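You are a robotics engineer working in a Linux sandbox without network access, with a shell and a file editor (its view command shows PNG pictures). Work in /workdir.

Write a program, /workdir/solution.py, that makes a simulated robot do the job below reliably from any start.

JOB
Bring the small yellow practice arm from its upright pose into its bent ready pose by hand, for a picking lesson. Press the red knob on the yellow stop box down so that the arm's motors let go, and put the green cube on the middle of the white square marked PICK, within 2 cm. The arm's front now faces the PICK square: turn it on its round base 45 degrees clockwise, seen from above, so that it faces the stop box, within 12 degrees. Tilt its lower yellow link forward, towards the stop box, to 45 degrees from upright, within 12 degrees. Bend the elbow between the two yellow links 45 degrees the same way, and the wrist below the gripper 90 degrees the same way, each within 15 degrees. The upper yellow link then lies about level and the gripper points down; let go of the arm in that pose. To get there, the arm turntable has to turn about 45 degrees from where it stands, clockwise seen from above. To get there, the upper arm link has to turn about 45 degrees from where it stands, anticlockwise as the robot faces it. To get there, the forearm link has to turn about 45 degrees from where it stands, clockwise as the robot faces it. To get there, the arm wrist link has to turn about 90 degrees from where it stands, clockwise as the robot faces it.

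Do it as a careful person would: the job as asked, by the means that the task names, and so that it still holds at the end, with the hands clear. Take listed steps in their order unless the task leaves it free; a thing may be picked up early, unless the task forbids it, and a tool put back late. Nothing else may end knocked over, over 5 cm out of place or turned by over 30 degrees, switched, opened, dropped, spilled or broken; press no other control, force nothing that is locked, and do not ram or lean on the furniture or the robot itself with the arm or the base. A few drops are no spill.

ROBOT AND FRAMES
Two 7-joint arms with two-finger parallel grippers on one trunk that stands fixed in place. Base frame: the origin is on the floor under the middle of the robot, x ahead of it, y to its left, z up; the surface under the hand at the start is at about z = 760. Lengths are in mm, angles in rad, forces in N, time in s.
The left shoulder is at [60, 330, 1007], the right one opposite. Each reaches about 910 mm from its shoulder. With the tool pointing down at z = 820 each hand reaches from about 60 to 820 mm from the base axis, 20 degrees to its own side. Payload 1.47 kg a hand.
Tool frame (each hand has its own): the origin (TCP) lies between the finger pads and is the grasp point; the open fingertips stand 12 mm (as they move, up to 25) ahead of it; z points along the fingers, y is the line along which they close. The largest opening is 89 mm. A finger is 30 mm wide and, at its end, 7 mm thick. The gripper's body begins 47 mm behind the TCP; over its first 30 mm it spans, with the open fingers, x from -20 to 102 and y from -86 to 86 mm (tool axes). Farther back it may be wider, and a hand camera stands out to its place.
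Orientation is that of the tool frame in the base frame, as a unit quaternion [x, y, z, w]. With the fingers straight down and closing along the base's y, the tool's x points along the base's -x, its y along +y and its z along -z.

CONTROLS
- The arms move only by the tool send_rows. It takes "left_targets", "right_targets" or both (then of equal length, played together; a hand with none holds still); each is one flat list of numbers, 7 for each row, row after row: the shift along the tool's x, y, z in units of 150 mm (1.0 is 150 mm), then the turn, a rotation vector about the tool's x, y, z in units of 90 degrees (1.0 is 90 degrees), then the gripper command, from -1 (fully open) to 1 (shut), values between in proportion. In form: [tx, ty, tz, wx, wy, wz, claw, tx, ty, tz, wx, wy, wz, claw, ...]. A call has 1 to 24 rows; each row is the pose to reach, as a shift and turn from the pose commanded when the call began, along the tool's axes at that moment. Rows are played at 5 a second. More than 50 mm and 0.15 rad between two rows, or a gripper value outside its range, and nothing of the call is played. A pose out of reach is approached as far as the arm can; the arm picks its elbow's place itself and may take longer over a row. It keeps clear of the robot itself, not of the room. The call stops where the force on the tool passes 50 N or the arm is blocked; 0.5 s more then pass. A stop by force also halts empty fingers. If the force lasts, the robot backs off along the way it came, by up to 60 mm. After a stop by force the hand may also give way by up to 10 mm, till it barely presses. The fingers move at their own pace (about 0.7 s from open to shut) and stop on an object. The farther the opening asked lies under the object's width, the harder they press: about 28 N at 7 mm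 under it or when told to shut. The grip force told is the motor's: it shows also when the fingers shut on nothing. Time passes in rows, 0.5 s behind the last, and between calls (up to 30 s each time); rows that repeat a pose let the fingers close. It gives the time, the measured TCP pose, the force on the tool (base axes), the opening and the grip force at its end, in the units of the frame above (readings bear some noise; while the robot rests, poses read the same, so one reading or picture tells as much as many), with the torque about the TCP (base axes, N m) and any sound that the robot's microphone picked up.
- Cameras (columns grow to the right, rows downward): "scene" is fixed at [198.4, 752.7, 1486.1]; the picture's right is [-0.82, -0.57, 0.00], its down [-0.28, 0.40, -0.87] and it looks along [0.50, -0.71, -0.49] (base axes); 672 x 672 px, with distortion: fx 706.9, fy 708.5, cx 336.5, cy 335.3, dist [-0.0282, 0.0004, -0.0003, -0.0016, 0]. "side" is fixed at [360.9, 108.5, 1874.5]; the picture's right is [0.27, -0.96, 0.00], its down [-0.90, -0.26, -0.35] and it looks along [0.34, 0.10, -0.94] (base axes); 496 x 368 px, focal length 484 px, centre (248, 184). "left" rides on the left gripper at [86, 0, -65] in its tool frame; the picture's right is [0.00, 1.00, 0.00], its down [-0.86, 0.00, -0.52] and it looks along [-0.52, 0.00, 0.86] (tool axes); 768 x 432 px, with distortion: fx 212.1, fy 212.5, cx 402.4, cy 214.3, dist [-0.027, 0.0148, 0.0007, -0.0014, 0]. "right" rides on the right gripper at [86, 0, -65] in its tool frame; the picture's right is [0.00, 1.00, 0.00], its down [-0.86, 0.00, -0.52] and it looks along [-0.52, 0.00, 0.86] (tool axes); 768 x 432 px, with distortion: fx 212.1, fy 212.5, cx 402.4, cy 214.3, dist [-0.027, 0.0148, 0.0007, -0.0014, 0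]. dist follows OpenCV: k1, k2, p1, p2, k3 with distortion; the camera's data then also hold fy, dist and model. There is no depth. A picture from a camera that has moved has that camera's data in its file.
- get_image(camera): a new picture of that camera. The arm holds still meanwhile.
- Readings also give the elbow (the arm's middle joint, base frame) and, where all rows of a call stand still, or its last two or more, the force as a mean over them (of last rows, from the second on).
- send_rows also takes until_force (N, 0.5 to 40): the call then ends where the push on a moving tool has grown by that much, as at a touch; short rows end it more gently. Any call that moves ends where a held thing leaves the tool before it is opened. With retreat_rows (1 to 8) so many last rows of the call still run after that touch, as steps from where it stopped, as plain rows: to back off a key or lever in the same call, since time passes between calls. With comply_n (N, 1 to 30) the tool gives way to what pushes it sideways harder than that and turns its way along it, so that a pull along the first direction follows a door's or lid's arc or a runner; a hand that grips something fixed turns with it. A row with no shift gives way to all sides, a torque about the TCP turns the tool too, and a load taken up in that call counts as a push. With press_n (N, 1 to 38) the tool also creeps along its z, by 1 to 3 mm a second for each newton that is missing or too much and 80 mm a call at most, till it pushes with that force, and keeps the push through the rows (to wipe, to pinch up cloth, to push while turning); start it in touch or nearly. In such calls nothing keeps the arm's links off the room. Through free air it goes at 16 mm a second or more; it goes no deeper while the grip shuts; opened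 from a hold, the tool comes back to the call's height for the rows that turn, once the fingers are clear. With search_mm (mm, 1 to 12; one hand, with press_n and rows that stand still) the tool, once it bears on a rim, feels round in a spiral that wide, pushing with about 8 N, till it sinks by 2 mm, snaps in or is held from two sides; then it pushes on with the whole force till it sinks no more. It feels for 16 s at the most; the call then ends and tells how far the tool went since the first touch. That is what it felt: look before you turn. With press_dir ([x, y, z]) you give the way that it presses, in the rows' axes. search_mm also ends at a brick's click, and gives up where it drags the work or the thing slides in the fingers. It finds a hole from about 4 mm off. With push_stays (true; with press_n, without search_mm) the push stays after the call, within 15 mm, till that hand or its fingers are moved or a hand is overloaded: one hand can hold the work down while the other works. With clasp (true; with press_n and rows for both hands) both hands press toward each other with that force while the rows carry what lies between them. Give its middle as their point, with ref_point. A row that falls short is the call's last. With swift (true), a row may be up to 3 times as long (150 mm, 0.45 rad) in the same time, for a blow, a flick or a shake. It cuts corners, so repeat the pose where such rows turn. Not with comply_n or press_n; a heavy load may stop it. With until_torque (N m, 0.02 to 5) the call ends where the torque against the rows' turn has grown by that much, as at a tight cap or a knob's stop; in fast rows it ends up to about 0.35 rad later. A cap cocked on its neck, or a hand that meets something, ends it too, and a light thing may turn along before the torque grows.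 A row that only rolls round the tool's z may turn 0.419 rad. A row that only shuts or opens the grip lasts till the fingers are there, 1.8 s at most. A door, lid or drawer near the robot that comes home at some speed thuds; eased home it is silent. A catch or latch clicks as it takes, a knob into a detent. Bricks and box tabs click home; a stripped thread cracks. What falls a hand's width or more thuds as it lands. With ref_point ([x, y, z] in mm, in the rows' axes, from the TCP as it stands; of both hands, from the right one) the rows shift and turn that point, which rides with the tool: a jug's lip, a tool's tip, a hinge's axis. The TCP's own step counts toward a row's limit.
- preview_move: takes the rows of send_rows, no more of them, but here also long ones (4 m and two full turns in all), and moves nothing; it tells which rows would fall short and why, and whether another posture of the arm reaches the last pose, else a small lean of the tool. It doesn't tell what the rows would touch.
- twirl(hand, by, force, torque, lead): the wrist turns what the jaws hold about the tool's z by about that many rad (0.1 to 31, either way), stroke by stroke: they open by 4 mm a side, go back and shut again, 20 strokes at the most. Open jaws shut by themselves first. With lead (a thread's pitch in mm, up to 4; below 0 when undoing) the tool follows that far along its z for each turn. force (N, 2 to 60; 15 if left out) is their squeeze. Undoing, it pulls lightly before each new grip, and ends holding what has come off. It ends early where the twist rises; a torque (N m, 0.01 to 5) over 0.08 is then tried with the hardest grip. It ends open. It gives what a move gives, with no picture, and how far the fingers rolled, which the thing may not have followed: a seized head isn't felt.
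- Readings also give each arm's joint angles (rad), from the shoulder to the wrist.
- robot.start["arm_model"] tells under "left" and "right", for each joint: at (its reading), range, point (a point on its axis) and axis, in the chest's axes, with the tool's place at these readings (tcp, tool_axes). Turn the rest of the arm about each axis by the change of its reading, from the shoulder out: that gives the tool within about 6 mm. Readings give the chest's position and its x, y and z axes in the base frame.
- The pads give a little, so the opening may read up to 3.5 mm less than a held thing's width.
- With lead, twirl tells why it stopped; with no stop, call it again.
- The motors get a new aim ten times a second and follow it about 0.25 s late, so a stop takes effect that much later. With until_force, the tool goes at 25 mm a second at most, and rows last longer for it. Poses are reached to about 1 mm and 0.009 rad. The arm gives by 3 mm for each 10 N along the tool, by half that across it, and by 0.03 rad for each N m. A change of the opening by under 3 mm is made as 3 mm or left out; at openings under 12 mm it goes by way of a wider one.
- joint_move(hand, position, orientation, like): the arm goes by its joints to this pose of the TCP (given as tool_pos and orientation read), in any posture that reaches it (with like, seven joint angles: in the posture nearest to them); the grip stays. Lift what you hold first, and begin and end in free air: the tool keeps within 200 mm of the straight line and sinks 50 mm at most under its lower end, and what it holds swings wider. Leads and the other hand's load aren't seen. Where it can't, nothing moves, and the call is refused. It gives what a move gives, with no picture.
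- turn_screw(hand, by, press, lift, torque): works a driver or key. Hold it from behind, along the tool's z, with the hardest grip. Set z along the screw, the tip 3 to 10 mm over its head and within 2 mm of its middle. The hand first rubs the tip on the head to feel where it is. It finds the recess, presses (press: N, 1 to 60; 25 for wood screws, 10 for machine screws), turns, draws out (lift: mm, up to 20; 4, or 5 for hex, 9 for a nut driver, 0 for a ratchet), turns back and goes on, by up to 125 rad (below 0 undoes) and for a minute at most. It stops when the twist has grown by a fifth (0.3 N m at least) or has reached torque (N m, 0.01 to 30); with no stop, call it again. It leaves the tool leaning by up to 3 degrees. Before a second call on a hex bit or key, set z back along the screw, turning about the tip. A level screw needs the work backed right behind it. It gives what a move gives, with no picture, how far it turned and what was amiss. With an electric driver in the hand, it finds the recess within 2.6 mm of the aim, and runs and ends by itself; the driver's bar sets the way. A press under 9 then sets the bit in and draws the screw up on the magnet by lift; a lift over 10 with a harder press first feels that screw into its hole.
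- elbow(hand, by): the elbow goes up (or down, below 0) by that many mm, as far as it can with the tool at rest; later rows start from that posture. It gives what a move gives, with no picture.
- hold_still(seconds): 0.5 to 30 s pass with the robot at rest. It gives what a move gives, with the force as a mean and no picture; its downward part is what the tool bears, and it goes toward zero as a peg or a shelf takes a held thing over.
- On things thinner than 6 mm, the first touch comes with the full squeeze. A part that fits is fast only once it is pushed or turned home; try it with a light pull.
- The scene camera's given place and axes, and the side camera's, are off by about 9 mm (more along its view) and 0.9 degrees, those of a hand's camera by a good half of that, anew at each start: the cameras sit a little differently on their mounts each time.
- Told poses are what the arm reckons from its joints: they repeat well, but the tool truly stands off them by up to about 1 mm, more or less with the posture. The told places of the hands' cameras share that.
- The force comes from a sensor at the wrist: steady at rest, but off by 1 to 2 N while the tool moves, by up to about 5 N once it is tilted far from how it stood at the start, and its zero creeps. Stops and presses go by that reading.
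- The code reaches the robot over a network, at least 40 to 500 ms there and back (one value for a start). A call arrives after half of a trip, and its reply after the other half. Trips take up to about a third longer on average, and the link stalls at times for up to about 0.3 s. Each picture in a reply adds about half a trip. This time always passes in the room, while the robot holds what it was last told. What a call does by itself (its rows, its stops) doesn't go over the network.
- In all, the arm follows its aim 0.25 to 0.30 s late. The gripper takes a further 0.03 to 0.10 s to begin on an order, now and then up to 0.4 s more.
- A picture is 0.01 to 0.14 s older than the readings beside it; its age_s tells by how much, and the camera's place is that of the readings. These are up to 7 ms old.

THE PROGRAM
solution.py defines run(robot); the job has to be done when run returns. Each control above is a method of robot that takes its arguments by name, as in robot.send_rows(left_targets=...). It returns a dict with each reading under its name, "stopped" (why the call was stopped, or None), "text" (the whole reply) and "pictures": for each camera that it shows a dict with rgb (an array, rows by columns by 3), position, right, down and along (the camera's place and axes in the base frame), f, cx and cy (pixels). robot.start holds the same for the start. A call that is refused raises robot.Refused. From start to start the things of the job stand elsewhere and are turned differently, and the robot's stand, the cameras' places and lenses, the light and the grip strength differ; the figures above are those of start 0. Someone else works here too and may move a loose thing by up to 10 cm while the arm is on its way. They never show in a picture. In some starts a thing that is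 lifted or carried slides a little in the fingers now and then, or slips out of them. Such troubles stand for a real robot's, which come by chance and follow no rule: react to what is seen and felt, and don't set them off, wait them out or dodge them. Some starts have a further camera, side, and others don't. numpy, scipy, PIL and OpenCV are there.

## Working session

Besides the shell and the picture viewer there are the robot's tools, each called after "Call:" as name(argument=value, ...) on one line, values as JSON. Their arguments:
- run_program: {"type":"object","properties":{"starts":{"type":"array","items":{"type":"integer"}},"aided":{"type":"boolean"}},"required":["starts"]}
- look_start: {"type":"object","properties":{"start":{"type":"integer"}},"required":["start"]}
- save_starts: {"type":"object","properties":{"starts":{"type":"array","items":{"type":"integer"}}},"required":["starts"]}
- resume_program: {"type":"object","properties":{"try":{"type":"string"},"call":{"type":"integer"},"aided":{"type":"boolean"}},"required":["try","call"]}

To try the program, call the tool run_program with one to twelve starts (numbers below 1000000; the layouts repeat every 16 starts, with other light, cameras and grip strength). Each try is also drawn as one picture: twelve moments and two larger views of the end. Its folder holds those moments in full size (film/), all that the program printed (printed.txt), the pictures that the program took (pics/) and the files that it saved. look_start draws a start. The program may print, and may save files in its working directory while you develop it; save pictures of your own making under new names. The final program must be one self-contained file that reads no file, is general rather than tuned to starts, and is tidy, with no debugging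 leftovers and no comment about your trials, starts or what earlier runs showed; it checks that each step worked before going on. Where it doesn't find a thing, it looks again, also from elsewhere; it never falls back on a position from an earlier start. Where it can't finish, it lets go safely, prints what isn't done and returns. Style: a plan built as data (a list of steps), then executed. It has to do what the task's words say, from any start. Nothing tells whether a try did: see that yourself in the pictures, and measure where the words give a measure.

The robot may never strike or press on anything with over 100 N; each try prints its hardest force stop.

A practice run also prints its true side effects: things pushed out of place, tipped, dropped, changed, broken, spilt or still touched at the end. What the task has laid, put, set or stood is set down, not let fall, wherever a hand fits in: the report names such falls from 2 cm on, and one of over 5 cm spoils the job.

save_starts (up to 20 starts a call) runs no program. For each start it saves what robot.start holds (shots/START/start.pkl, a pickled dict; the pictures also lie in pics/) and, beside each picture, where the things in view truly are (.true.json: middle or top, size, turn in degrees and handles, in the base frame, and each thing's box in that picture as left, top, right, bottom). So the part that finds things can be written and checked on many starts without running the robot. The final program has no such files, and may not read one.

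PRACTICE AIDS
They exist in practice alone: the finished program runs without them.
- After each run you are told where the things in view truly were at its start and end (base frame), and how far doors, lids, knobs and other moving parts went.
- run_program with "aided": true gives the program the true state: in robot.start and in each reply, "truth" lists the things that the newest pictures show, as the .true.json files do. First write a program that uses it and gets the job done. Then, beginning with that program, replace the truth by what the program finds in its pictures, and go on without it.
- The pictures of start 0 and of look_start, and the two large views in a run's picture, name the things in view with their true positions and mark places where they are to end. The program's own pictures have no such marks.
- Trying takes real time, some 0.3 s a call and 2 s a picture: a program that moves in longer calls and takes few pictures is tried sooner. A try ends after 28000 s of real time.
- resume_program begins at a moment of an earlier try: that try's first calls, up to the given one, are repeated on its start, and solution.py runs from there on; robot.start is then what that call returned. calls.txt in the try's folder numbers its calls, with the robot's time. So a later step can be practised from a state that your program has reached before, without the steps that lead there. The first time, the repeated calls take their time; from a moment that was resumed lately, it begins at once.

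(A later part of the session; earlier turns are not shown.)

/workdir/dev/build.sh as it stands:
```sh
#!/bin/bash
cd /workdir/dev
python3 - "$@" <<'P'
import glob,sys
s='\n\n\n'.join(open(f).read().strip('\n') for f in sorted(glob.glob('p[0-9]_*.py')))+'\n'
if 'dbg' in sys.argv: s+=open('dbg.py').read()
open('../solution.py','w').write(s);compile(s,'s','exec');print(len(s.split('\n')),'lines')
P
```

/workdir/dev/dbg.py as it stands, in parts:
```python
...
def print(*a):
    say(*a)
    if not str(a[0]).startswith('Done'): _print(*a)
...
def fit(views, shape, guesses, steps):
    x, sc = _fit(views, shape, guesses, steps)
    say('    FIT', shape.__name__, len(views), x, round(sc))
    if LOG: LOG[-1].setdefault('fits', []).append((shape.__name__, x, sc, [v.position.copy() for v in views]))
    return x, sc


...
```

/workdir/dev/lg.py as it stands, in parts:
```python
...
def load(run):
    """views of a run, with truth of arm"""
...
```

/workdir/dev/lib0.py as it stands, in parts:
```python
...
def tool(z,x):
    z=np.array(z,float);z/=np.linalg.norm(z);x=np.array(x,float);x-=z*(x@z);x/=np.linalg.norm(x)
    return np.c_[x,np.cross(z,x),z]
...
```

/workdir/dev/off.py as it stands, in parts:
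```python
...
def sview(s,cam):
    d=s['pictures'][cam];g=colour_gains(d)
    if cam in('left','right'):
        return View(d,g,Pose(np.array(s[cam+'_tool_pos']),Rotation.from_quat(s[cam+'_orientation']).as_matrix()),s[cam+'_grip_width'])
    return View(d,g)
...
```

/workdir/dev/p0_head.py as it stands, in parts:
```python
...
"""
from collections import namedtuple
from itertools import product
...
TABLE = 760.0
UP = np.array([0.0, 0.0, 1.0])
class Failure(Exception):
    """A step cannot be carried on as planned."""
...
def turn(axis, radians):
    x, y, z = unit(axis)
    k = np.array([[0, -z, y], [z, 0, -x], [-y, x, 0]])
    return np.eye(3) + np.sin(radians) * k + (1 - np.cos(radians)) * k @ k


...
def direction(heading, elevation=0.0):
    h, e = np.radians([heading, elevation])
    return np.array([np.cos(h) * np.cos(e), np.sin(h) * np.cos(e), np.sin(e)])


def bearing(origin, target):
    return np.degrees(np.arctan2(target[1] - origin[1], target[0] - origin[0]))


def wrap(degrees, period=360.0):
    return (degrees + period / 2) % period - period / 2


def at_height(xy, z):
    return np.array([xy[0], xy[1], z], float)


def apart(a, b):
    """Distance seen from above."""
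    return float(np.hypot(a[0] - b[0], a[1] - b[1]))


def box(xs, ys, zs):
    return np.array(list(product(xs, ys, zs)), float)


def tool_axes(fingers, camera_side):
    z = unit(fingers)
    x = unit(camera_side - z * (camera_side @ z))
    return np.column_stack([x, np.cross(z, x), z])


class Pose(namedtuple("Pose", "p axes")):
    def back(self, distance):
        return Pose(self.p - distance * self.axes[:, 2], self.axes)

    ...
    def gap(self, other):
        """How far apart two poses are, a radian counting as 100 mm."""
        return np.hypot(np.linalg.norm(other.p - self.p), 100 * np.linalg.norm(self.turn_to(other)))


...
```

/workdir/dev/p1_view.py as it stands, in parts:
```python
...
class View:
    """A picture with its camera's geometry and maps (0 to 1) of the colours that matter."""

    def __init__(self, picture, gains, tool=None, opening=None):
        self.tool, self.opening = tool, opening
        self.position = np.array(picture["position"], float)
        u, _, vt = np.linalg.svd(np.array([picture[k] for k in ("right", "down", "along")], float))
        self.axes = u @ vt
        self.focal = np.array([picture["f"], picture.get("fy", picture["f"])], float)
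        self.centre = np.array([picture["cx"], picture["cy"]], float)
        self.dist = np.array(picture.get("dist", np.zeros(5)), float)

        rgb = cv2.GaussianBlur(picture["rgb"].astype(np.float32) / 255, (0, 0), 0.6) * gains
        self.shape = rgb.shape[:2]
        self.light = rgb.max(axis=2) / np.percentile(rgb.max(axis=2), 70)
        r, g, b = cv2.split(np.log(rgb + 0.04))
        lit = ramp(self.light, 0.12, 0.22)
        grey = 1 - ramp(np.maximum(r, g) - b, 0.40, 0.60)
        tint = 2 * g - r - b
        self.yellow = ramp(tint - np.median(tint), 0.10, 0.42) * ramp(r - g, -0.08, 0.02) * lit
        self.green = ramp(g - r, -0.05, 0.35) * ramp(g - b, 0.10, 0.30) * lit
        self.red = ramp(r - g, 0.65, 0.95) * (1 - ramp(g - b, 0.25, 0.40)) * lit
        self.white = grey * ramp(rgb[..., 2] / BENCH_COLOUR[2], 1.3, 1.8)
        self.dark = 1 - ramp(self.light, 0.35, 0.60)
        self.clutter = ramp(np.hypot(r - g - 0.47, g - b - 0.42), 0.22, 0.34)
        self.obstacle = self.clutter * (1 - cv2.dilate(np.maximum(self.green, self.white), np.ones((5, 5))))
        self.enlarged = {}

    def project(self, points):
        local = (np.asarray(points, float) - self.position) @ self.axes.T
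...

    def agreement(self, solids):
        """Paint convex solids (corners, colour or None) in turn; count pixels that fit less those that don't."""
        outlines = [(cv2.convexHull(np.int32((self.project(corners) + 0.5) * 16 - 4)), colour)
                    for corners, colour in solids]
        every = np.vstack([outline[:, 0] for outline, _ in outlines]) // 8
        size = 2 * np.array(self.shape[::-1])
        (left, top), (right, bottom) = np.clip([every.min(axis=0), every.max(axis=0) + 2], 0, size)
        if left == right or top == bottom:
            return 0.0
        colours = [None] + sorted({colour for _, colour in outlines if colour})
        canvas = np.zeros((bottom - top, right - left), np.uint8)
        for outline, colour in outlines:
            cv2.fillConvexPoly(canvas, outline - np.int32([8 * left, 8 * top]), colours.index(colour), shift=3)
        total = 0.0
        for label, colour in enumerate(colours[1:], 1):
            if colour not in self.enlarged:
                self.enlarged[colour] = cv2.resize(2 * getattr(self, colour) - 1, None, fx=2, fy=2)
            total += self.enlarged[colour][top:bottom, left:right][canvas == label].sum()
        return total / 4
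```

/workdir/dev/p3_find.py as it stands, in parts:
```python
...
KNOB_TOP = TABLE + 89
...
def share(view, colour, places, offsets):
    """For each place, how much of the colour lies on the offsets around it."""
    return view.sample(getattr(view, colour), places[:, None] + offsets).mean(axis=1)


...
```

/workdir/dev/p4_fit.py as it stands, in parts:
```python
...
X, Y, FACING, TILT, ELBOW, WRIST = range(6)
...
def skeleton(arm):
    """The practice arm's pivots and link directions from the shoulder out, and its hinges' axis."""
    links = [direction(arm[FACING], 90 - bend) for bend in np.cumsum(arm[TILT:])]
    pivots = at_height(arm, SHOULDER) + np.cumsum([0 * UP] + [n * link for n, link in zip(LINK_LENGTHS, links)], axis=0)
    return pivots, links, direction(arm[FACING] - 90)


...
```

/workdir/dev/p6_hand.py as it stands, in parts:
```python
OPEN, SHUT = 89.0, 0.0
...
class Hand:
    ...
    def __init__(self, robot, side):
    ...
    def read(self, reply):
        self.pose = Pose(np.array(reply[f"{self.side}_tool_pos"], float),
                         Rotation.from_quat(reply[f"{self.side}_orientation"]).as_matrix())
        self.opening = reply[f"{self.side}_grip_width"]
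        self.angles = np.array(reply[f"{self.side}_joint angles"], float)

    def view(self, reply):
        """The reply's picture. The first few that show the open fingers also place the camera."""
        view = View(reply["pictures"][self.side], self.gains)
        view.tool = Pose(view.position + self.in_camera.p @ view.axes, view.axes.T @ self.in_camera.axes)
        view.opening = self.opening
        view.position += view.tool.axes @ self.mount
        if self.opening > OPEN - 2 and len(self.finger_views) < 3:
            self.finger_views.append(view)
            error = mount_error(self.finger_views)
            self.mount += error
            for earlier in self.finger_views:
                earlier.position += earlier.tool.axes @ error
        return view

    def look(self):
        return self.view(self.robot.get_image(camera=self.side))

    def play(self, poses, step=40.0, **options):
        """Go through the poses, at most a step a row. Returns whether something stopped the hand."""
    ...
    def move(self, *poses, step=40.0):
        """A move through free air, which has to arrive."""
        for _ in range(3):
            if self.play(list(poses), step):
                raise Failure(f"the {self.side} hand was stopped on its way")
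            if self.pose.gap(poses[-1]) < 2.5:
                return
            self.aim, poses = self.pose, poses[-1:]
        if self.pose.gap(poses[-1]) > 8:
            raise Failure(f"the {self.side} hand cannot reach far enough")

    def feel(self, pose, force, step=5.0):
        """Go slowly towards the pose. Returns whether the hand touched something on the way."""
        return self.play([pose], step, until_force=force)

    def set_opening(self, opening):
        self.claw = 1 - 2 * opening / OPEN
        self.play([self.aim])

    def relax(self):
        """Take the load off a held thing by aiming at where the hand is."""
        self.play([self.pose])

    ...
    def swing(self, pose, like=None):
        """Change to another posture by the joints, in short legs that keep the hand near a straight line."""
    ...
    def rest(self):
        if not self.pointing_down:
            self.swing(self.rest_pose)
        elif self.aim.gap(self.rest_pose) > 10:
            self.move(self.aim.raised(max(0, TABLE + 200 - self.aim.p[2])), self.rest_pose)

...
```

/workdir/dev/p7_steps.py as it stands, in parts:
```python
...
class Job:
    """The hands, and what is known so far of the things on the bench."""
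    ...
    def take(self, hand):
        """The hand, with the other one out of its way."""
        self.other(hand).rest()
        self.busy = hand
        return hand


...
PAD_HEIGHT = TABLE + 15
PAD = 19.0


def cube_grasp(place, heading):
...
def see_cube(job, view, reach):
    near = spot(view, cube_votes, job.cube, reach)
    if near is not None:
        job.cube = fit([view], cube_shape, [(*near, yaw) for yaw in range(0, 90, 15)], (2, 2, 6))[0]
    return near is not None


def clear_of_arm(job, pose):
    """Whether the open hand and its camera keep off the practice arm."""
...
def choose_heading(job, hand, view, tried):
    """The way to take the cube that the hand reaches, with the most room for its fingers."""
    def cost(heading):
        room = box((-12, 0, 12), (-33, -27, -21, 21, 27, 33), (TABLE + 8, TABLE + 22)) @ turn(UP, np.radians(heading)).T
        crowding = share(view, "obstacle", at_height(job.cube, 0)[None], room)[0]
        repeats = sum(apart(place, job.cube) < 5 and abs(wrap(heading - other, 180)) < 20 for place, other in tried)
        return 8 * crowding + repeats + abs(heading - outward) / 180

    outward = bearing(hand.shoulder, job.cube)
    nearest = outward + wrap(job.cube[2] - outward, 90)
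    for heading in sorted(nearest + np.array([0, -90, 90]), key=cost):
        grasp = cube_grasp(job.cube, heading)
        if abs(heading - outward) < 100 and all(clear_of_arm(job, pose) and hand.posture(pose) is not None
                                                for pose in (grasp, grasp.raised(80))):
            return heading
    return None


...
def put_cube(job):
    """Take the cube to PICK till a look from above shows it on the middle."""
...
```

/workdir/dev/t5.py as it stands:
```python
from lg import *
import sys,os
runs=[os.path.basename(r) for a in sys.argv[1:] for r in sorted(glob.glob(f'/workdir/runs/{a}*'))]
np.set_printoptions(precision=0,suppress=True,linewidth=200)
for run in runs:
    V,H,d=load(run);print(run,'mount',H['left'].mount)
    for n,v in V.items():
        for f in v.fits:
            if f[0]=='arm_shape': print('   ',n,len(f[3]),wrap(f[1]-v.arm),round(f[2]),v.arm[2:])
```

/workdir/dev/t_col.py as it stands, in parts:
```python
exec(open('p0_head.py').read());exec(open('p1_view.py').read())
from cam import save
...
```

View /tmp/a.png

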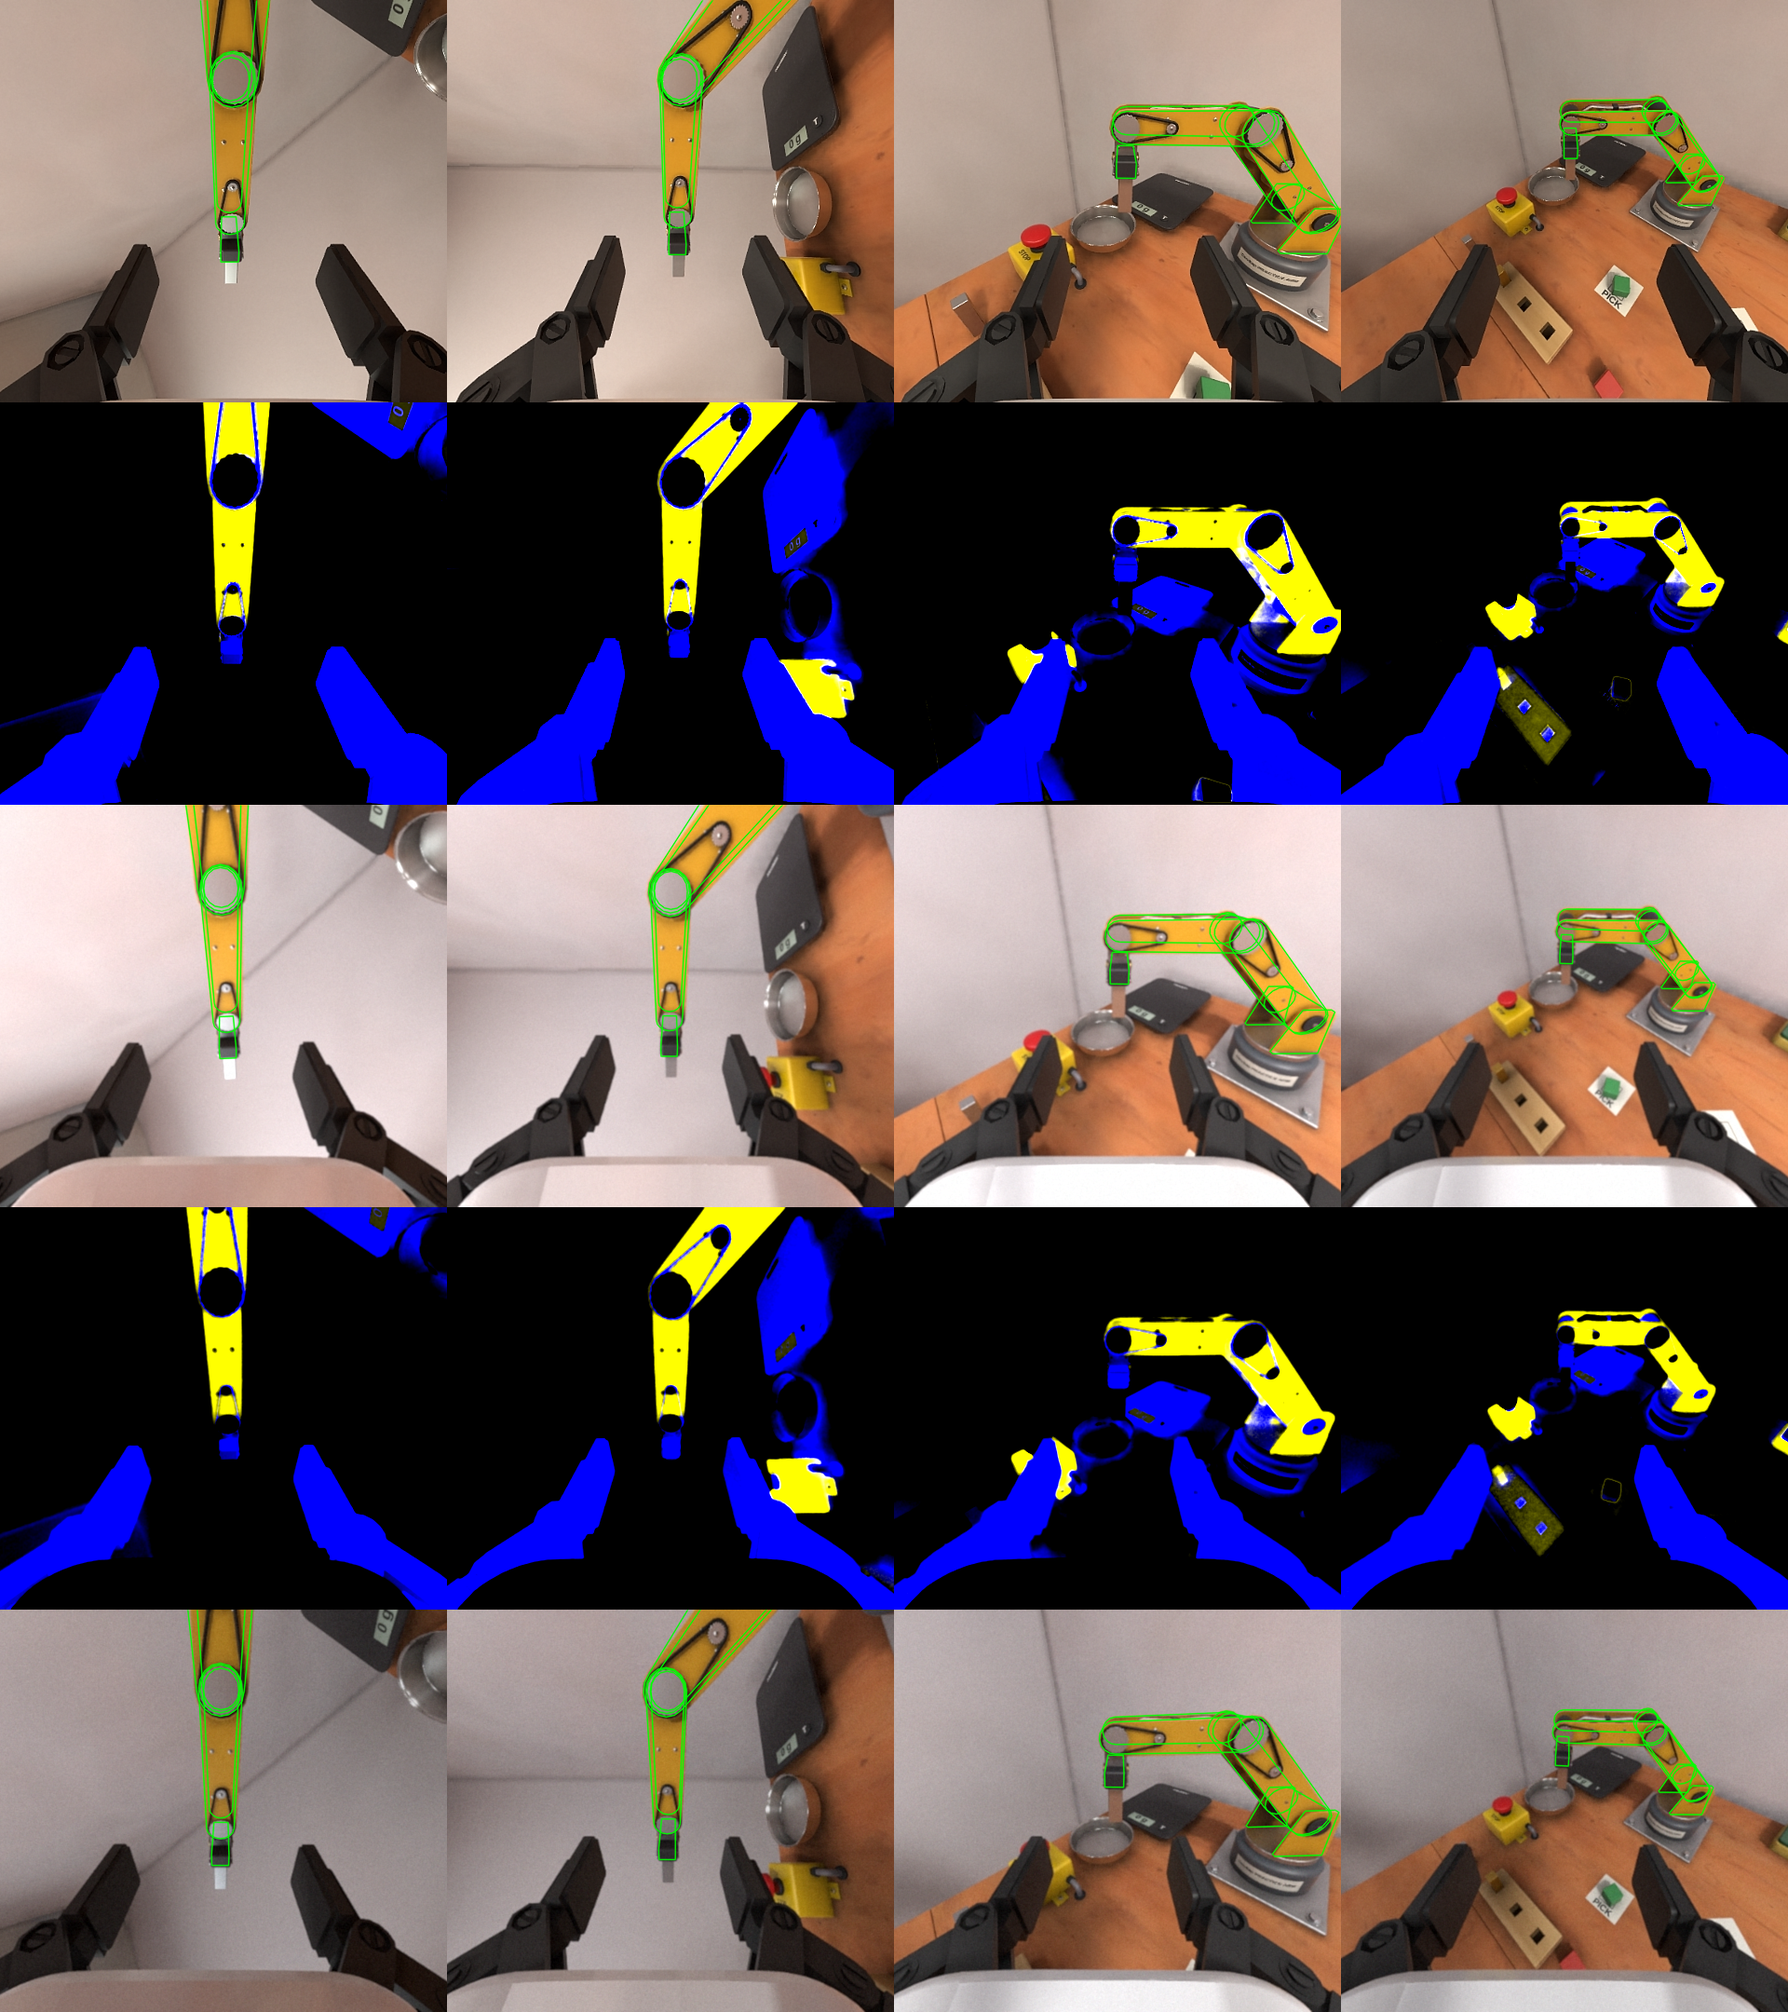

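```bash
cd /workdir/dev; python3 - <<'E'
s=open('p1_view.py').read()
s=s.replace('''    def __init__(self, picture, gains, tool=None, opening=None):
        self.tool, self.opening = tool, opening
''','''    def __init__(self, picture, gains):
        self.tool = self.opening = None
''')
s=s.replace('''        self.enlarged = {}

''','''        self.visible = np.ones(self.shape, np.float32)
        self.enlarged = {}

''')
s=s.replace('''

    def agreement(''','''
    def blank(self, corners):
        """Leave what lies behind a convex solid out of all fits."""
        cv2.fillConvexPoly(self.visible, cv2.convexHull(np.int32(self.project(corners))), 0)

    def agreement(''')
s=s.replace('''cv2.resize(2 * getattr(self, colour) - 1, None, fx=2, fy=2)''','''cv2.resize((2 * getattr(self, colour) - 1) * self.visible, None, fx=2, fy=2)''')
open('p1_view.py','w').write(s)

s=open('p2_calib.py').read()
s='''def finger_solids(opening):
    """Room that the fingers and their linkages take up (tool frame)."""
    half = opening / 2
    pad = box((-16, 16), (half - 1, half + 10), (-25, 14 + (OPEN - opening) / 6))
    linkage = np.vstack([box((-16, 19), (half - 3, half + 20), (-12,)), box((-20, 20), (10, 90), (-50,))])
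    return [solid * (1, side, 1) for solid in (pad, linkage) for side in (1, -1)]


'''+s
open('p2_calib.py','w').write(s)

s=open('p6_hand.py').read()
s=s.replace('''                earlier.position += earlier.tool.axes @ error
''','''                earlier.position += earlier.tool.axes @ error
        for solid in finger_solids(self.opening):
            view.blank(view.tool.p + solid @ view.tool.axes.T)
''')
open('p6_hand.py','w').write(s)
s=open('off.py').read()
s=s.replace('''        return View(d,g,Pose(np.array(s[cam+'_tool_pos']),Rotation.from_quat(s[cam+'_orientation']).as_matrix()),s[cam+'_grip_width'])''','''        v=View(d,g);v.tool=Pose(np.array(s[cam+'_tool_pos']),Rotation.from_quat(s[cam+'_orientation']).as_matrix());v.opening=s[cam+'_grip_width'];return v''')
open('off.py','w').write(s)
E
cat > t4.py <<'E'
from lg import *
rows=[]
for run,ns in (('014_start5',(46,97)),('014_start7',(56,118)),('014_start1',(48,79))):
    V,H,d=load(run);a=[]
    for n in ns:
        v=V[n];img=v.rgb.copy();img[v.visible==0,2]=160
        a.append(img)
    rows+=[np.hstack(a)]
cv2.imwrite('/tmp/a.png',np.vstack(rows)[:,:,::-1])
E
python3 t4.py
```

```text
(no output)
```

View /tmp/a.png

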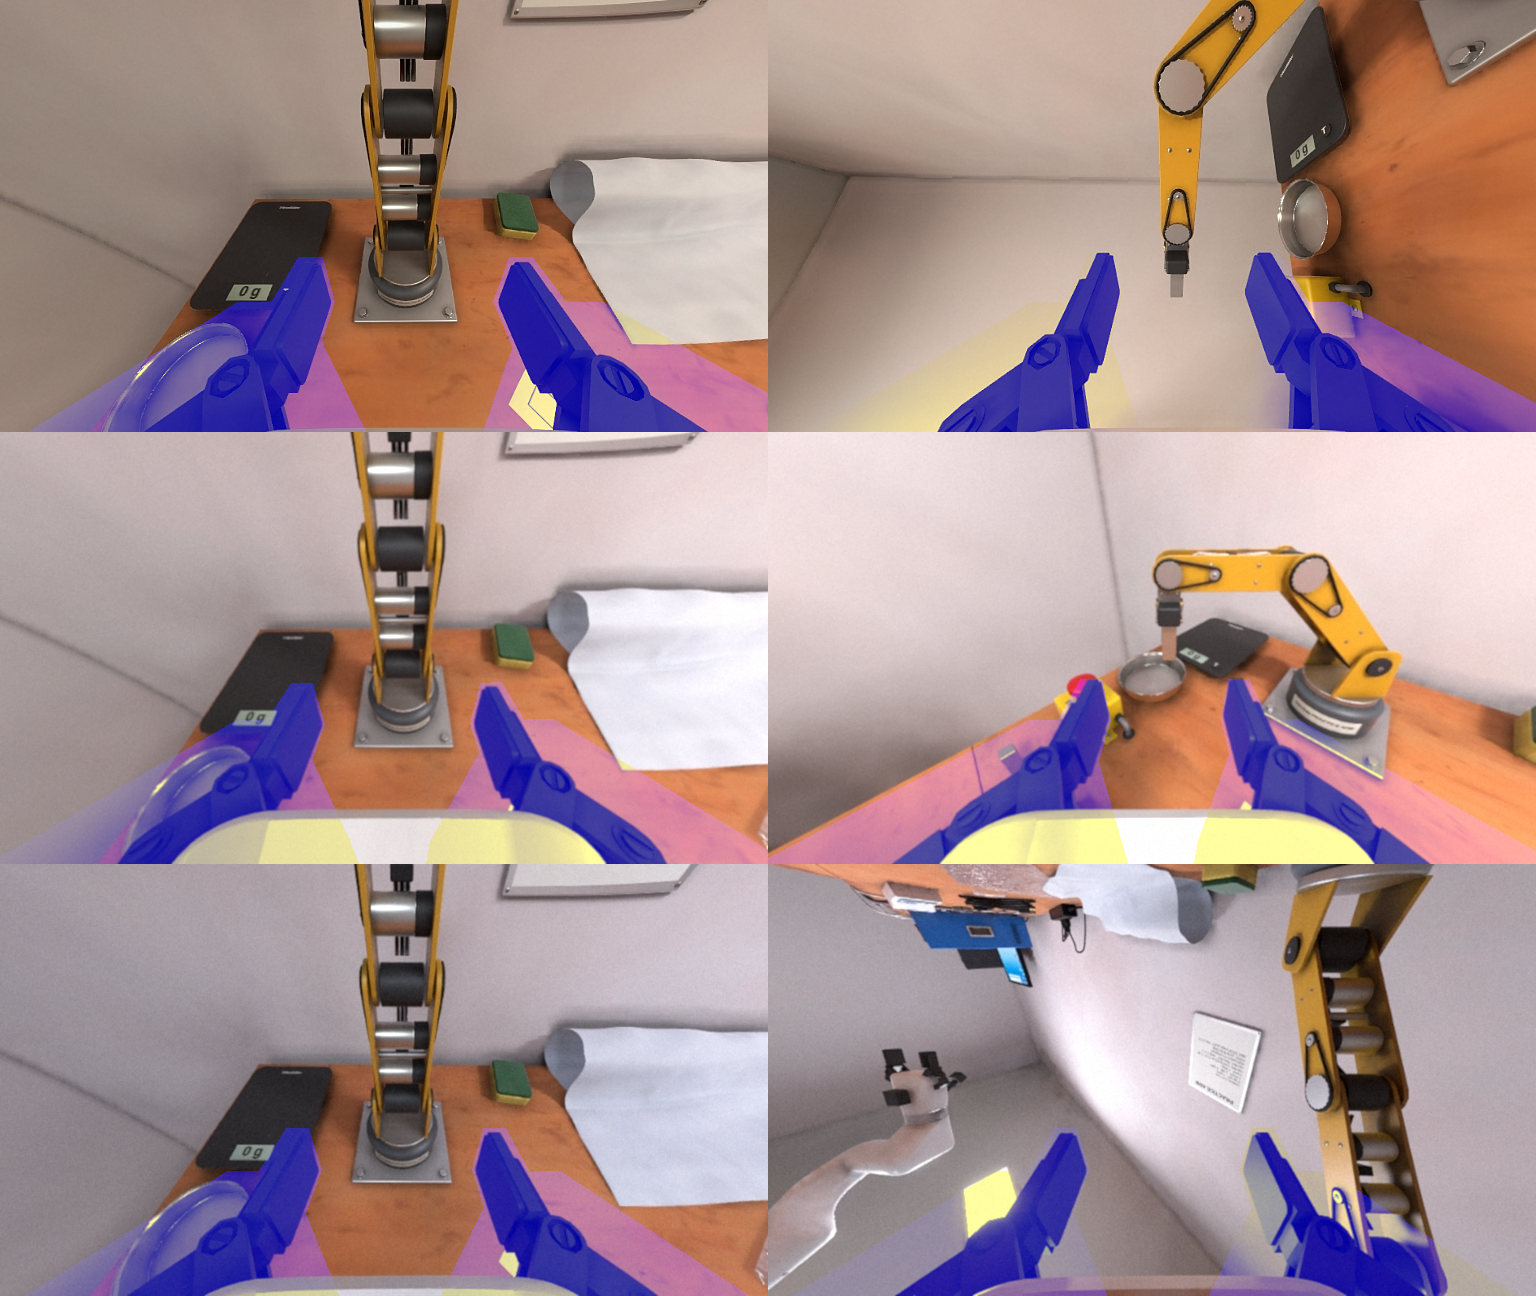

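```bash
cd /workdir/dev; cat > p8_arm.py <<'E'
# ---------------------------------------------------------------- moving the practice arm

ANGLES = (FACING, TILT, ELBOW, WRIST)
READY = np.array([0, 0, -45, 45, 45, 90])
TOLERANCES = {FACING: 12, TILT: 12, ELBOW: 15, WRIST: 15}
JOINT_NAMES = {FACING: "turntable", TILT: "lower link", ELBOW: "elbow", WRIST: "wrist"}


def pinch(arm, radius, depth, pitch, camera_side):
    """From the front, with a finger on each side plate of the lower link."""
    pivots, links, hinge = skeleton(arm)
    pads = pivots[0] + radius * links[0] + depth * np.cross(links[0], hinge)
    return Pose(pads, tool_axes(direction(arm[FACING] + 180, -pitch), camera_side)).back(13)


def straddle(arm, link, radius, short):
    """From the side, with a finger before and behind the link and the camera towards its pivot."""
    pivots, links, hinge = skeleton(arm)
    return Pose(pivots[link] + radius * links[link], tool_axes(hinge, -links[link])).back(short)


# A place to stop at, measured from the grip's pose, and the practice arm's values to see from there.
Station = namedtuple("Station", "back aside up seen", defaults=[()])

# pose: the hand on the link, for a state of the practice arm. width: the link between the fingers.
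# posture: the robot's joints at the first station of the way in, or None to keep the posture.
# limits: the error allowed in each joint that the grip sets. slack: the share of a move lost in the pads.
# by_feel: while the link stays in the fingers, the hand's pose tells its angle better than a picture does.
Grip = namedtuple("Grip", "pose opening width posture way_in way_out limits slack by_feel", defaults=[0, False])

TURNING = Grip(pose=lambda arm: pinch(arm, 115, 7, 17, UP), opening=OPEN, width=59,
               posture=(1.5, 0.6, -1.1, 2.25, 0.45, -0.5, 0.25),
               way_in=[Station(220, -70, 30, (X, Y)), Station(110, 0, 0, (X, Y))],
               way_out=[Station(120, 0, 0, (FACING,)), Station(170, 110, 40)],
               limits={FACING: 7}, slack=0.02, by_feel=True)
TILTING = Grip(pose=lambda arm: pinch(arm, 130, 5, 8 - arm[TILT] / 4, -UP), opening=OPEN, width=59,
               posture=(0.8, 0.6, -0.8, 1.8, 2.4, 0.9, 1.0),
               way_in=[Station(170, 110, 40), Station(110, 0, 0)],
               way_out=[Station(85, 0, 0), Station(85, 170, 0, (TILT,)), Station(100, 260, 170)],
               limits={FACING: 8, TILT: 7}, slack=0.04, by_feel=True)
BENDING = Grip(pose=lambda arm: straddle(arm, 1, 85, 8), opening=70, width=33.5,
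               posture=(1.2, 0.8, -0.6, 1.3, -1.1, 1.4, -0.2),
               way_in=[Station(0, 180, 80, (FACING, TILT, ELBOW)), Station(0, 120, 0, (FACING, TILT, ELBOW))],
               way_out=[Station(0, 130, 0, ANGLES)],
               limits={FACING: 8, TILT: 8, ELBOW: 8})
FOLDING = Grip(pose=lambda arm: straddle(arm, 2, 42, 20), opening=70, width=24,
               posture=None,
               way_in=[Station(0, 120, 0, ANGLES)],
               way_out=[Station(0, 140, 0, ANGLES)],
               limits={WRIST: 9})


def misses(job):
    """What each of the practice arm's values lacks to the ready pose."""
    lack = wrap(READY - job.arm)
    lack[[X, Y, FACING]] = 0, 0, wrap(bearing(job.arm, job.pick) + READY[FACING] - job.arm[FACING])
    return lack


def pose_at(grip, arm, station):
    pose = grip.pose(arm)
    level = direction(bearing((0, 0), pose.axes[:, 2]))
    return Pose(pose.p - station.back * level - station.aside * skeleton(arm)[2] + station.up * UP, pose.axes)


def see_arm(job, hand, seen, guesses=()):
    """Look, and fit the practice arm to all looks since it was last touched."""
    if not seen:
        return
    if X in seen:
        reach = np.arange(-48, 49, 8)
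        guesses = [job.arm + (dx, dy, 0, 0, 0, 0) for dx, dy in product(reach, reach)]
    elif len(seen) > 1:
        guesses = [*guesses, *(job.arm + by * np.eye(6)[value] for value in seen for by in (-20, -10, 10, 20))]
    job.arm_views.append(hand.look())
    steps = [size * (value in seen) for value, size in enumerate((3, 3, 4, 3, 4, 8))]
    job.arm, agreement = fit(job.arm_views, arm_shape, [job.arm, *guesses], steps)
    if X in seen:
        job.arm[FACING] = bearing(job.arm, job.pick)
    if agreement < 500:
        raise Failure("the practice arm does not show where it should be")


def come_to(job, hand, grip):
    if grip.posture:
        job.arm_views = []
        hand.swing(pose_at(grip, job.arm, grip.way_in[0]), grip.posture)
    for station in grip.way_in:
        hand.move(pose_at(grip, job.arm, station))
        see_arm(job, hand, station.seen)


def holds_link(hand, grip):
    return abs(hand.opening - grip.width) < 5


def lead(hand, grip, start, change):
    """Lead the link along its arc, going on by as much as the hand lags. Returns whether it is still held."""
    arc = [grip.pose(start + percent / 100 * (1 + grip.slack) * change) for percent in range(131)]
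    told = 0
    for _ in range(3):
        done = int(np.argmin([hand.pose.gap(pose) for pose in arc]))
        end = min(told + 100 - done, 130)
        if end < told + 2 or not holds_link(hand, grip):
            break
        if hand.play(arc[end:told:-3][::-1], until_force=35):
            return False
        told = end
    return holds_link(hand, grip)


def move_link(job, hand, grip, change):
    """Take hold, lead the link, let go, and find out where it has stayed."""
    start = left_at = job.arm
    outcomes = [start + part * change for part in np.linspace(0, 1.2, 49)]
    job.arm_views, led = [], False
    hand.set_opening(grip.opening)
    hand.move(pose_at(grip, start, grip.way_in[-1]))
    if not hand.feel(grip.pose(start), 6):
        try:
            hand.set_opening(SHUT)
            led = lead(hand, grip, start, change)
        finally:
            hand.relax()
            hand.set_opening(grip.opening)
        job.arm = left_at = min(outcomes, key=lambda arm: hand.pose.gap(grip.pose(arm)))
    hand.move(hand.aim.back(70), step=20)
    for station in grip.way_out:
        hand.move(pose_at(grip, left_at, station))
        if not (led and grip.by_feel):
            see_arm(job, hand, station.seen, outcomes)


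def set_joints(job, grip):
    """Move the grip's joints till they are found within its limits."""
    hand = job.take(job.left)
    come_to(job, hand, grip)
    for attempt in range(3):
        lack = misses(job)
        excess = abs(lack) / [grip.limits.get(value, np.inf) for value in range(6)]
        if excess.max() < 1:
            return
        if attempt:
            hand.move(*[pose_at(grip, job.arm, station) for station in grip.way_out[::-1]])
        move_link(job, hand, grip, lack * (excess > 0.4))
    if any(abs(misses(job)[value]) > TOLERANCES[value] for value in grip.limits):
        raise Failure("the link does not stay where it is led")


def joints_off(job, margin):
    """Back away, see the whole practice arm, and name the joints that are not well within tolerance."""
    hand = job.left
    place = pose_at(FOLDING, job.arm, Station(0, 230, 70)).p
    hand.move(Pose(place, tool_axes(direction(job.arm[FACING] - 90, -15), UP)))
    hand.set_opening(OPEN)
    see_arm(job, hand, ANGLES)
    return [JOINT_NAMES[value] for value in ANGLES if abs(misses(job)[value]) > TOLERANCES[value] - margin]


def check_pose(job):
    if joints_off(job, 3):
        for grip in (BENDING, FOLDING):
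            set_joints(job, grip)
        off = joints_off(job, 0)
        if off:
            raise Failure("out of pose: " + ", ".join(off))


def check_cube(job):
    if not see_cube(job, job.left.look(), 60) or apart(job.cube, job.pick) > 15:
        job.left.move(Pose(pose_at(FOLDING, job.arm, Station(0, 300, 220)).p, job.left.aim.axes))
        put_cube(job)
        for hand in job.hands:
            hand.rest()
E
cat > p9_plan.py <<'E'
# ---------------------------------------------------------------- the plan

Step = namedtuple("Step", "task action arguments", defaults=[()])

PLAN = [
    Step("find the things on the bench", survey),
    Step("press the stop knob", press_knob),
    Step("measure the PICK square", measure_pick),
    Step("put the green cube on PICK", put_cube),
    Step("turn the practice arm to face the stop box", set_joints, (TURNING,)),
    Step("tilt the lower link", set_joints, (TILTING,)),
    Step("bend the elbow", set_joints, (BENDING,)),
    Step("bend the wrist", set_joints, (FOLDING,)),
    Step("check the pose with the hands clear", check_pose),
    Step("check that the cube is still on PICK", check_cube),
]


def withdraw(job):
    """Draw the working hand back if it is near things; the steps have set down and let go of what it held."""
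    hand = job.busy
    if hand and (hand.pose.p[2] < KNOB_TOP + 60 or not clear_of_arm(job, hand.pose)):
        with suppress(job.robot.Refused):
            hand.relax()
            hand.feel(hand.aim.back(70), 10)


def run(robot):
    job = Job(robot)
    for number, step in enumerate(PLAN):
        try:
            step.action(job, *step.arguments)
        except (Failure, robot.Refused) as trouble:
            print(f"Stopped: {trouble}.")
            print("Not done: " + "; ".join(later.task for later in PLAN[number:]) + ".")
            withdraw(job)
            return
        print(f"Done: {step.task}.")
E
sed -i 's/^from collections import namedtuple/from collections import namedtuple\nfrom contextlib import suppress/' p0_head.py
python3 - <<'E'
s=open('p6_hand.py').read()
s=s.replace('''        for _ in range(3):
            if self.play(list(poses), step):
                raise Failure(f"the {self.side} hand was stopped on its way")
            if self.pose.gap(poses[-1]) < 2.5:
                return
            self.aim, poses = self.pose, poses[-1:]
''','''        for attempt in range(3):
            if len(poses) == 1 and max(self.pose.gap(poses[0]), self.aim.gap(poses[0])) < 2.5:
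                return
            if attempt:
                self.aim = self.pose
            if self.play(list(poses), step):
                raise Failure(f"the {self.side} hand was stopped on its way")
            poses = poses[-1:]
''')
open('p6_hand.py','w').write(s)
E
./build.sh dbg; sed -n '/measure the PICK/,/put the green/p' ../runs/014_start7/log.txt | cut -c1-200
```

```text
1054 lines
Done: measure the PICK square.
  #24 send_15 l t=42.9 p=536,485,1117 F=0,0,0 w=88.7 q=-0.2,-0.2,-0.1,1.9,-0.0,1.1,0.0 e=52,333,1305  
  #25 send_10 r t=45.6 p=516,-327,915 F=0,0,-0 w=88.7 q=-0.3,-0.2,0.3,2.5,0.1,0.5,-0.1 e=61,-315,1304  
  #26 look right [7.0, 0.0, -0.0, -0.0, -0.0] [[565.0, -322.0, -100.0]]
    FIT cube_shape 1 [ 568.8 -321.8   80.2] 412
  #27 send_ 2 r t=47.1 p=563,-321,872 F=0,0,-0 w=88.7 q=-0.3,0.1,0.3,2.4,-0.3,0.4,0.4 e=133,-336,1295  
  #28 look right [7.0, 0.0, -0.0, -0.0, -0.0] [[565.0, -322.0, -100.0]]
    FIT cube_shape 1 [ 566.8 -322.2   -9. ] 432
  #29 send_ 1 r t=48.8 p=563,-321,872 F=-0,0,-0 w=45.6 q=-0.3,0.1,0.3,2.4,-0.3,0.4,0.4 e=133,-336,1296  
  #30 send_ 1 r t=49.6 p=561,-322,837 F=0,0,-0 w=45.6 q=-0.3,0.2,0.3,2.4,-0.4,0.3,0.5 e=156,-344,1288  
  #31 send_10 r t=52.5 p=562,-322,800 F=0,0,0 w=45.6 q=-0.2,0.3,0.2,2.4,-0.6,0.2,0.7 e=185,-348,1276 stopped in row 10 (right hand): the force on the tool changed by as mu 
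  #32 send_ 3 r t=53.8 p=562,-322,880 F=-0,0,-0 w=45.6 q=-0.3,0.1,0.4,2.4,-0.2,0.4,0.4 e=127,-334,1297  
  #33 send_ 1 r t=55.0 p=562,-322,880 F=-0,-0,-0 w=88.3 q=-0.3,0.1,0.4,2.4,-0.2,0.4,0.4 e=127,-334,1297  
  #34 send_ 2 r t=56.1 p=517,-324,916 F=-0,-0,-1 w=88.3 q=-0.3,-0.2,0.3,2.5,0.1,0.5,-0.1 e=62,-313,1304  
  #35 look right [7.0, 0.0, -0.0, -0.0, -0.0] [[565.0, -322.0, -100.0]]
    FIT cube_shape 1 [ 568.6 -321.3  -10.5] 405
  #36 send_11 r t=59.4 p=567,-328,873 F=-0,-0,1 w=88.3 q=-0.3,0.2,0.2,2.1,0.4,0.9,-1.8 e=177,-354,1280  
  #37 look right [7.0, 0.0, -0.0, -0.0, -0.0] [[565.0, -322.0, -100.0]]
    FIT cube_shape 1 [ 566.6 -319.3   79.5] 430
  #38 send_ 1 r t=60.9 p=568,-328,872 F=-0,0,-0 w=46.0 q=-0.3,0.2,0.2,2.1,0.4,0.9,-1.8 e=177,-354,1280  
  #39 send_ 1 r t=61.8 p=565,-326,838 F=-0,-0,-0 w=46.0 q=-0.3,0.3,0.2,2.1,0.4,0.8,-1.8 e=191,-358,1273  
  #40 send_10 r t=64.5 p=565,-325,793 F=-0,0,0 w=46.0 q=-0.3,0.4,0.2,2.1,0.5,0.7,-1.9 e=215,-364,1259  
  #41 send_ 1 r t=65.8 p=565,-325,793 F=-0,0,0 w=25.3 q=-0.3,0.4,0.2,2.1,0.5,0.7,-1.9 e=215,-364,1259  
  #42 send_ 4 r t=67.2 p=565,-325,831 F=0,0,-0 w=25.3 q=-0.3,0.3,0.2,2.1,0.4,0.8,-1.8 e=195,-359,1271  
  #43 send_18 r t=71.5 p=663,-22,830 F=-0,-0,-0 w=25.3 q=0.6,0.6,-0.1,1.7,0.1,0.5,-0.1 e=246,-216,1210  
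  #44 send_14 r t=75.3 p=663,-22,793 F=-1,0,0 w=25.3 q=0.6,0.7,-0.1,1.7,0.2,0.4,-0.1 e=258,-211,1194 stopped in row 14 (right hand): the force on the tool changed by as mu 
  #45 send_ 1 r t=76.5 p=663,-22,793 F=-0,0,-0 w=54.0 q=0.6,0.7,-0.1,1.7,0.2,0.4,-0.1 e=258,-211,1194  
  #46 send_ 3 r t=77.8 p=662,-22,872 F=0,0,-1 w=54.0 q=0.6,0.6,-0.1,1.6,0.1,0.6,-0.1 e=234,-225,1224  
  #47 send_ 1 r t=78.9 p=663,-22,872 F=-0,0,-0 w=88.7 q=0.6,0.6,-0.1,1.6,0.1,0.6,-0.1 e=234,-225,1224  
  #48 send_ 2 r t=80.0 p=623,-42,915 F=-0,0,-1 w=88.7 q=0.6,0.4,-0.1,1.8,0.1,0.6,-0.1 e=192,-248,1261  
  #49 look right [7.0, 0.0, -0.0, -0.0, -0.0] [[665.0, -20.0, -153.0]]
    FIT cube_shape 1 [668.1 -18.  117.8] 457
Done: put the green cube on PICK.
```

```bash
cd /workdir/dev; cat > t4.py <<'E'
from lg import *
V,H,d=load('014_start7')
cv2.imwrite('/tmp/a.png',np.vstack([np.hstack([V[26].rgb,V[28].rgb]),np.hstack([V[37].rgb,V[49].rgb])])[:,:,::-1])
for m in d['moves']:
    if m['n']==31: print(m['r']['text'][:1500])
E
python3 t4.py
```

```text
time_s: 52.5
left_tool_pos: [535.7, 484.2, 1117.2]
left_orientation: [0.973, 0.152, 0.172, -0.026]
left_wrist_force: [0.0, 0.3, 0.3]
left_ft_torque: [-0.04, 0.01, 0.0]
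left_grip_width: 88.7
left_grip_force: 0.0
left_joint angles: [-0.22, -0.199, -0.084, 1.939, -0.019, 1.052, 0.012]
left_elbow: [52.2, 333.1, 1305.1]
right_tool_pos: [561.8, -322.5, 799.7]
right_orientation: [0.981, -0.08, 0.177, 0.015]
right_wrist_force: [0.0, 0.1, 0.5]
right_ft_torque: [0.02, -0.03, 0.0]
right_grip_width: 45.6
right_grip_force: 0.2
right_joint angles: [-0.216, 0.264, 0.178, 2.395, -0.586, 0.157, 0.677]
right_elbow: [185.0, -348.2, 1275.9]
right joints allow a turn about the tool's z of: [3.665, -4.189]
chest position: [-0.1, 0.1, 1007.0]
chest axes: [[1.0, 0.0, 0.0], [0.0, 1.0, 0.0], [0.0, 0.0, 1.0]]
stopped in row 10 (right hand): the force on the tool changed by as much as was asked; the commanded pose now lies on the row's line, as far along as the tool got
```

View /tmp/a.png

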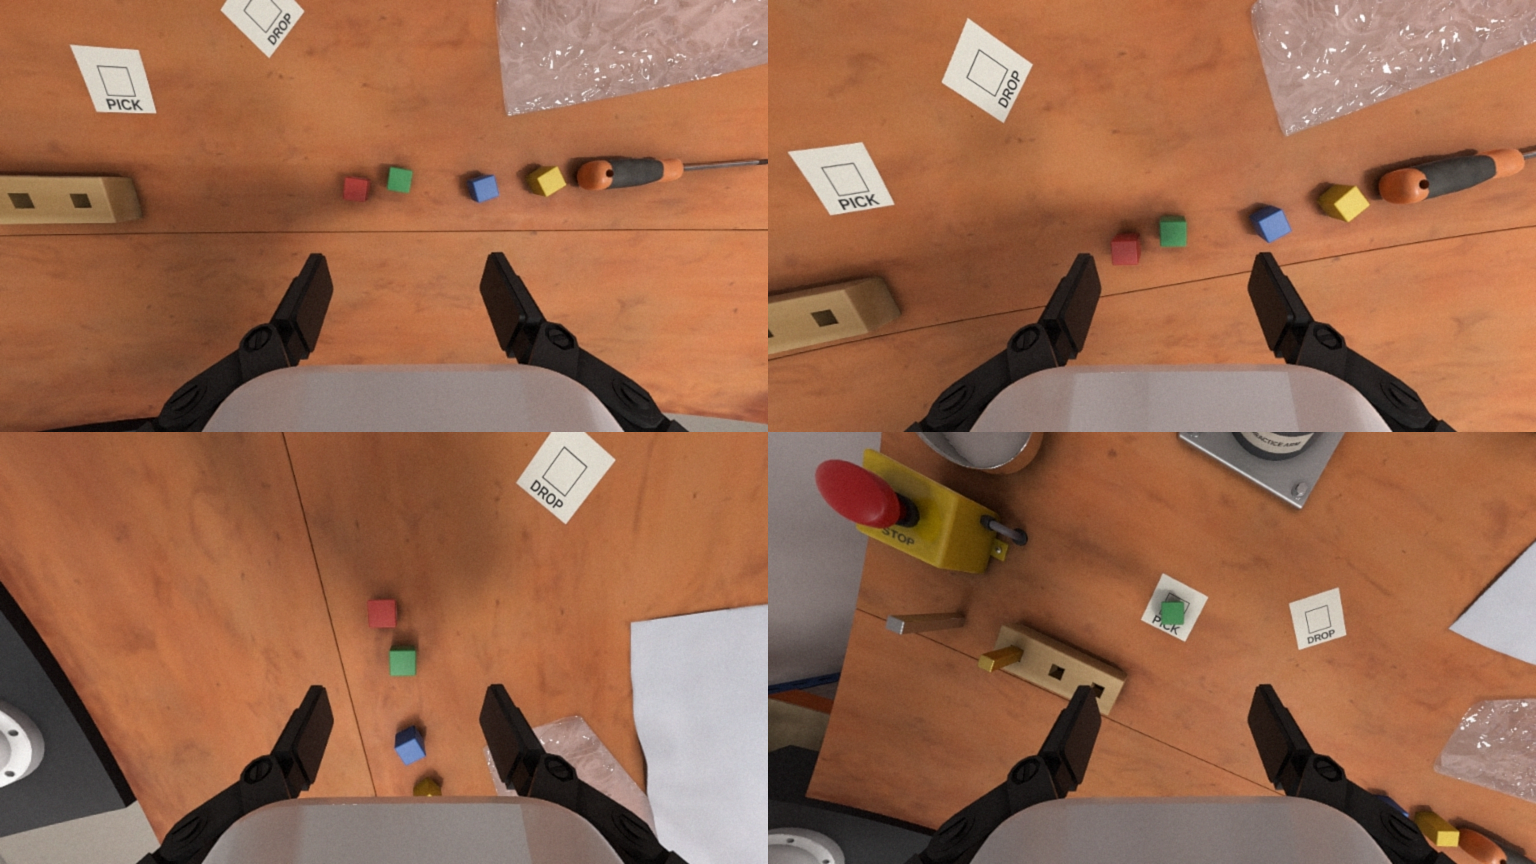

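```bash
cd /workdir/dev; python3 - <<'E'
s=open('p7_steps.py').read()
old=s[s.index('        room = box((-12, 0, 12)'):s.index('    outward = bearing(hand.shoulder, job.cube)')]
new='''        crowding = share(view, "obstacle", at_height(job.cube, 0)[None], FINGER_ROOM @ turn(UP, np.radians(heading)).T)
        repeats = sum(apart(place, job.cube) < 5 and abs(wrap(heading - other, 180)) < 20 for place, other in tried)
        return 12 * crowding[0] + repeats + abs(heading - outward) / 180

'''
s=s.replace(old,new)
s=s.replace('''PAD = 19.0
''','''PAD = 19.0
FINGER_ROOM = box((-14, 0, 14), (-42, -35, -28, -21, 21, 28, 35, 42), (TABLE + 8, TABLE + 22))
''')
open('p7_steps.py','w').write(s)
E
./build.sh dbg
```

```text
1054 lines
```

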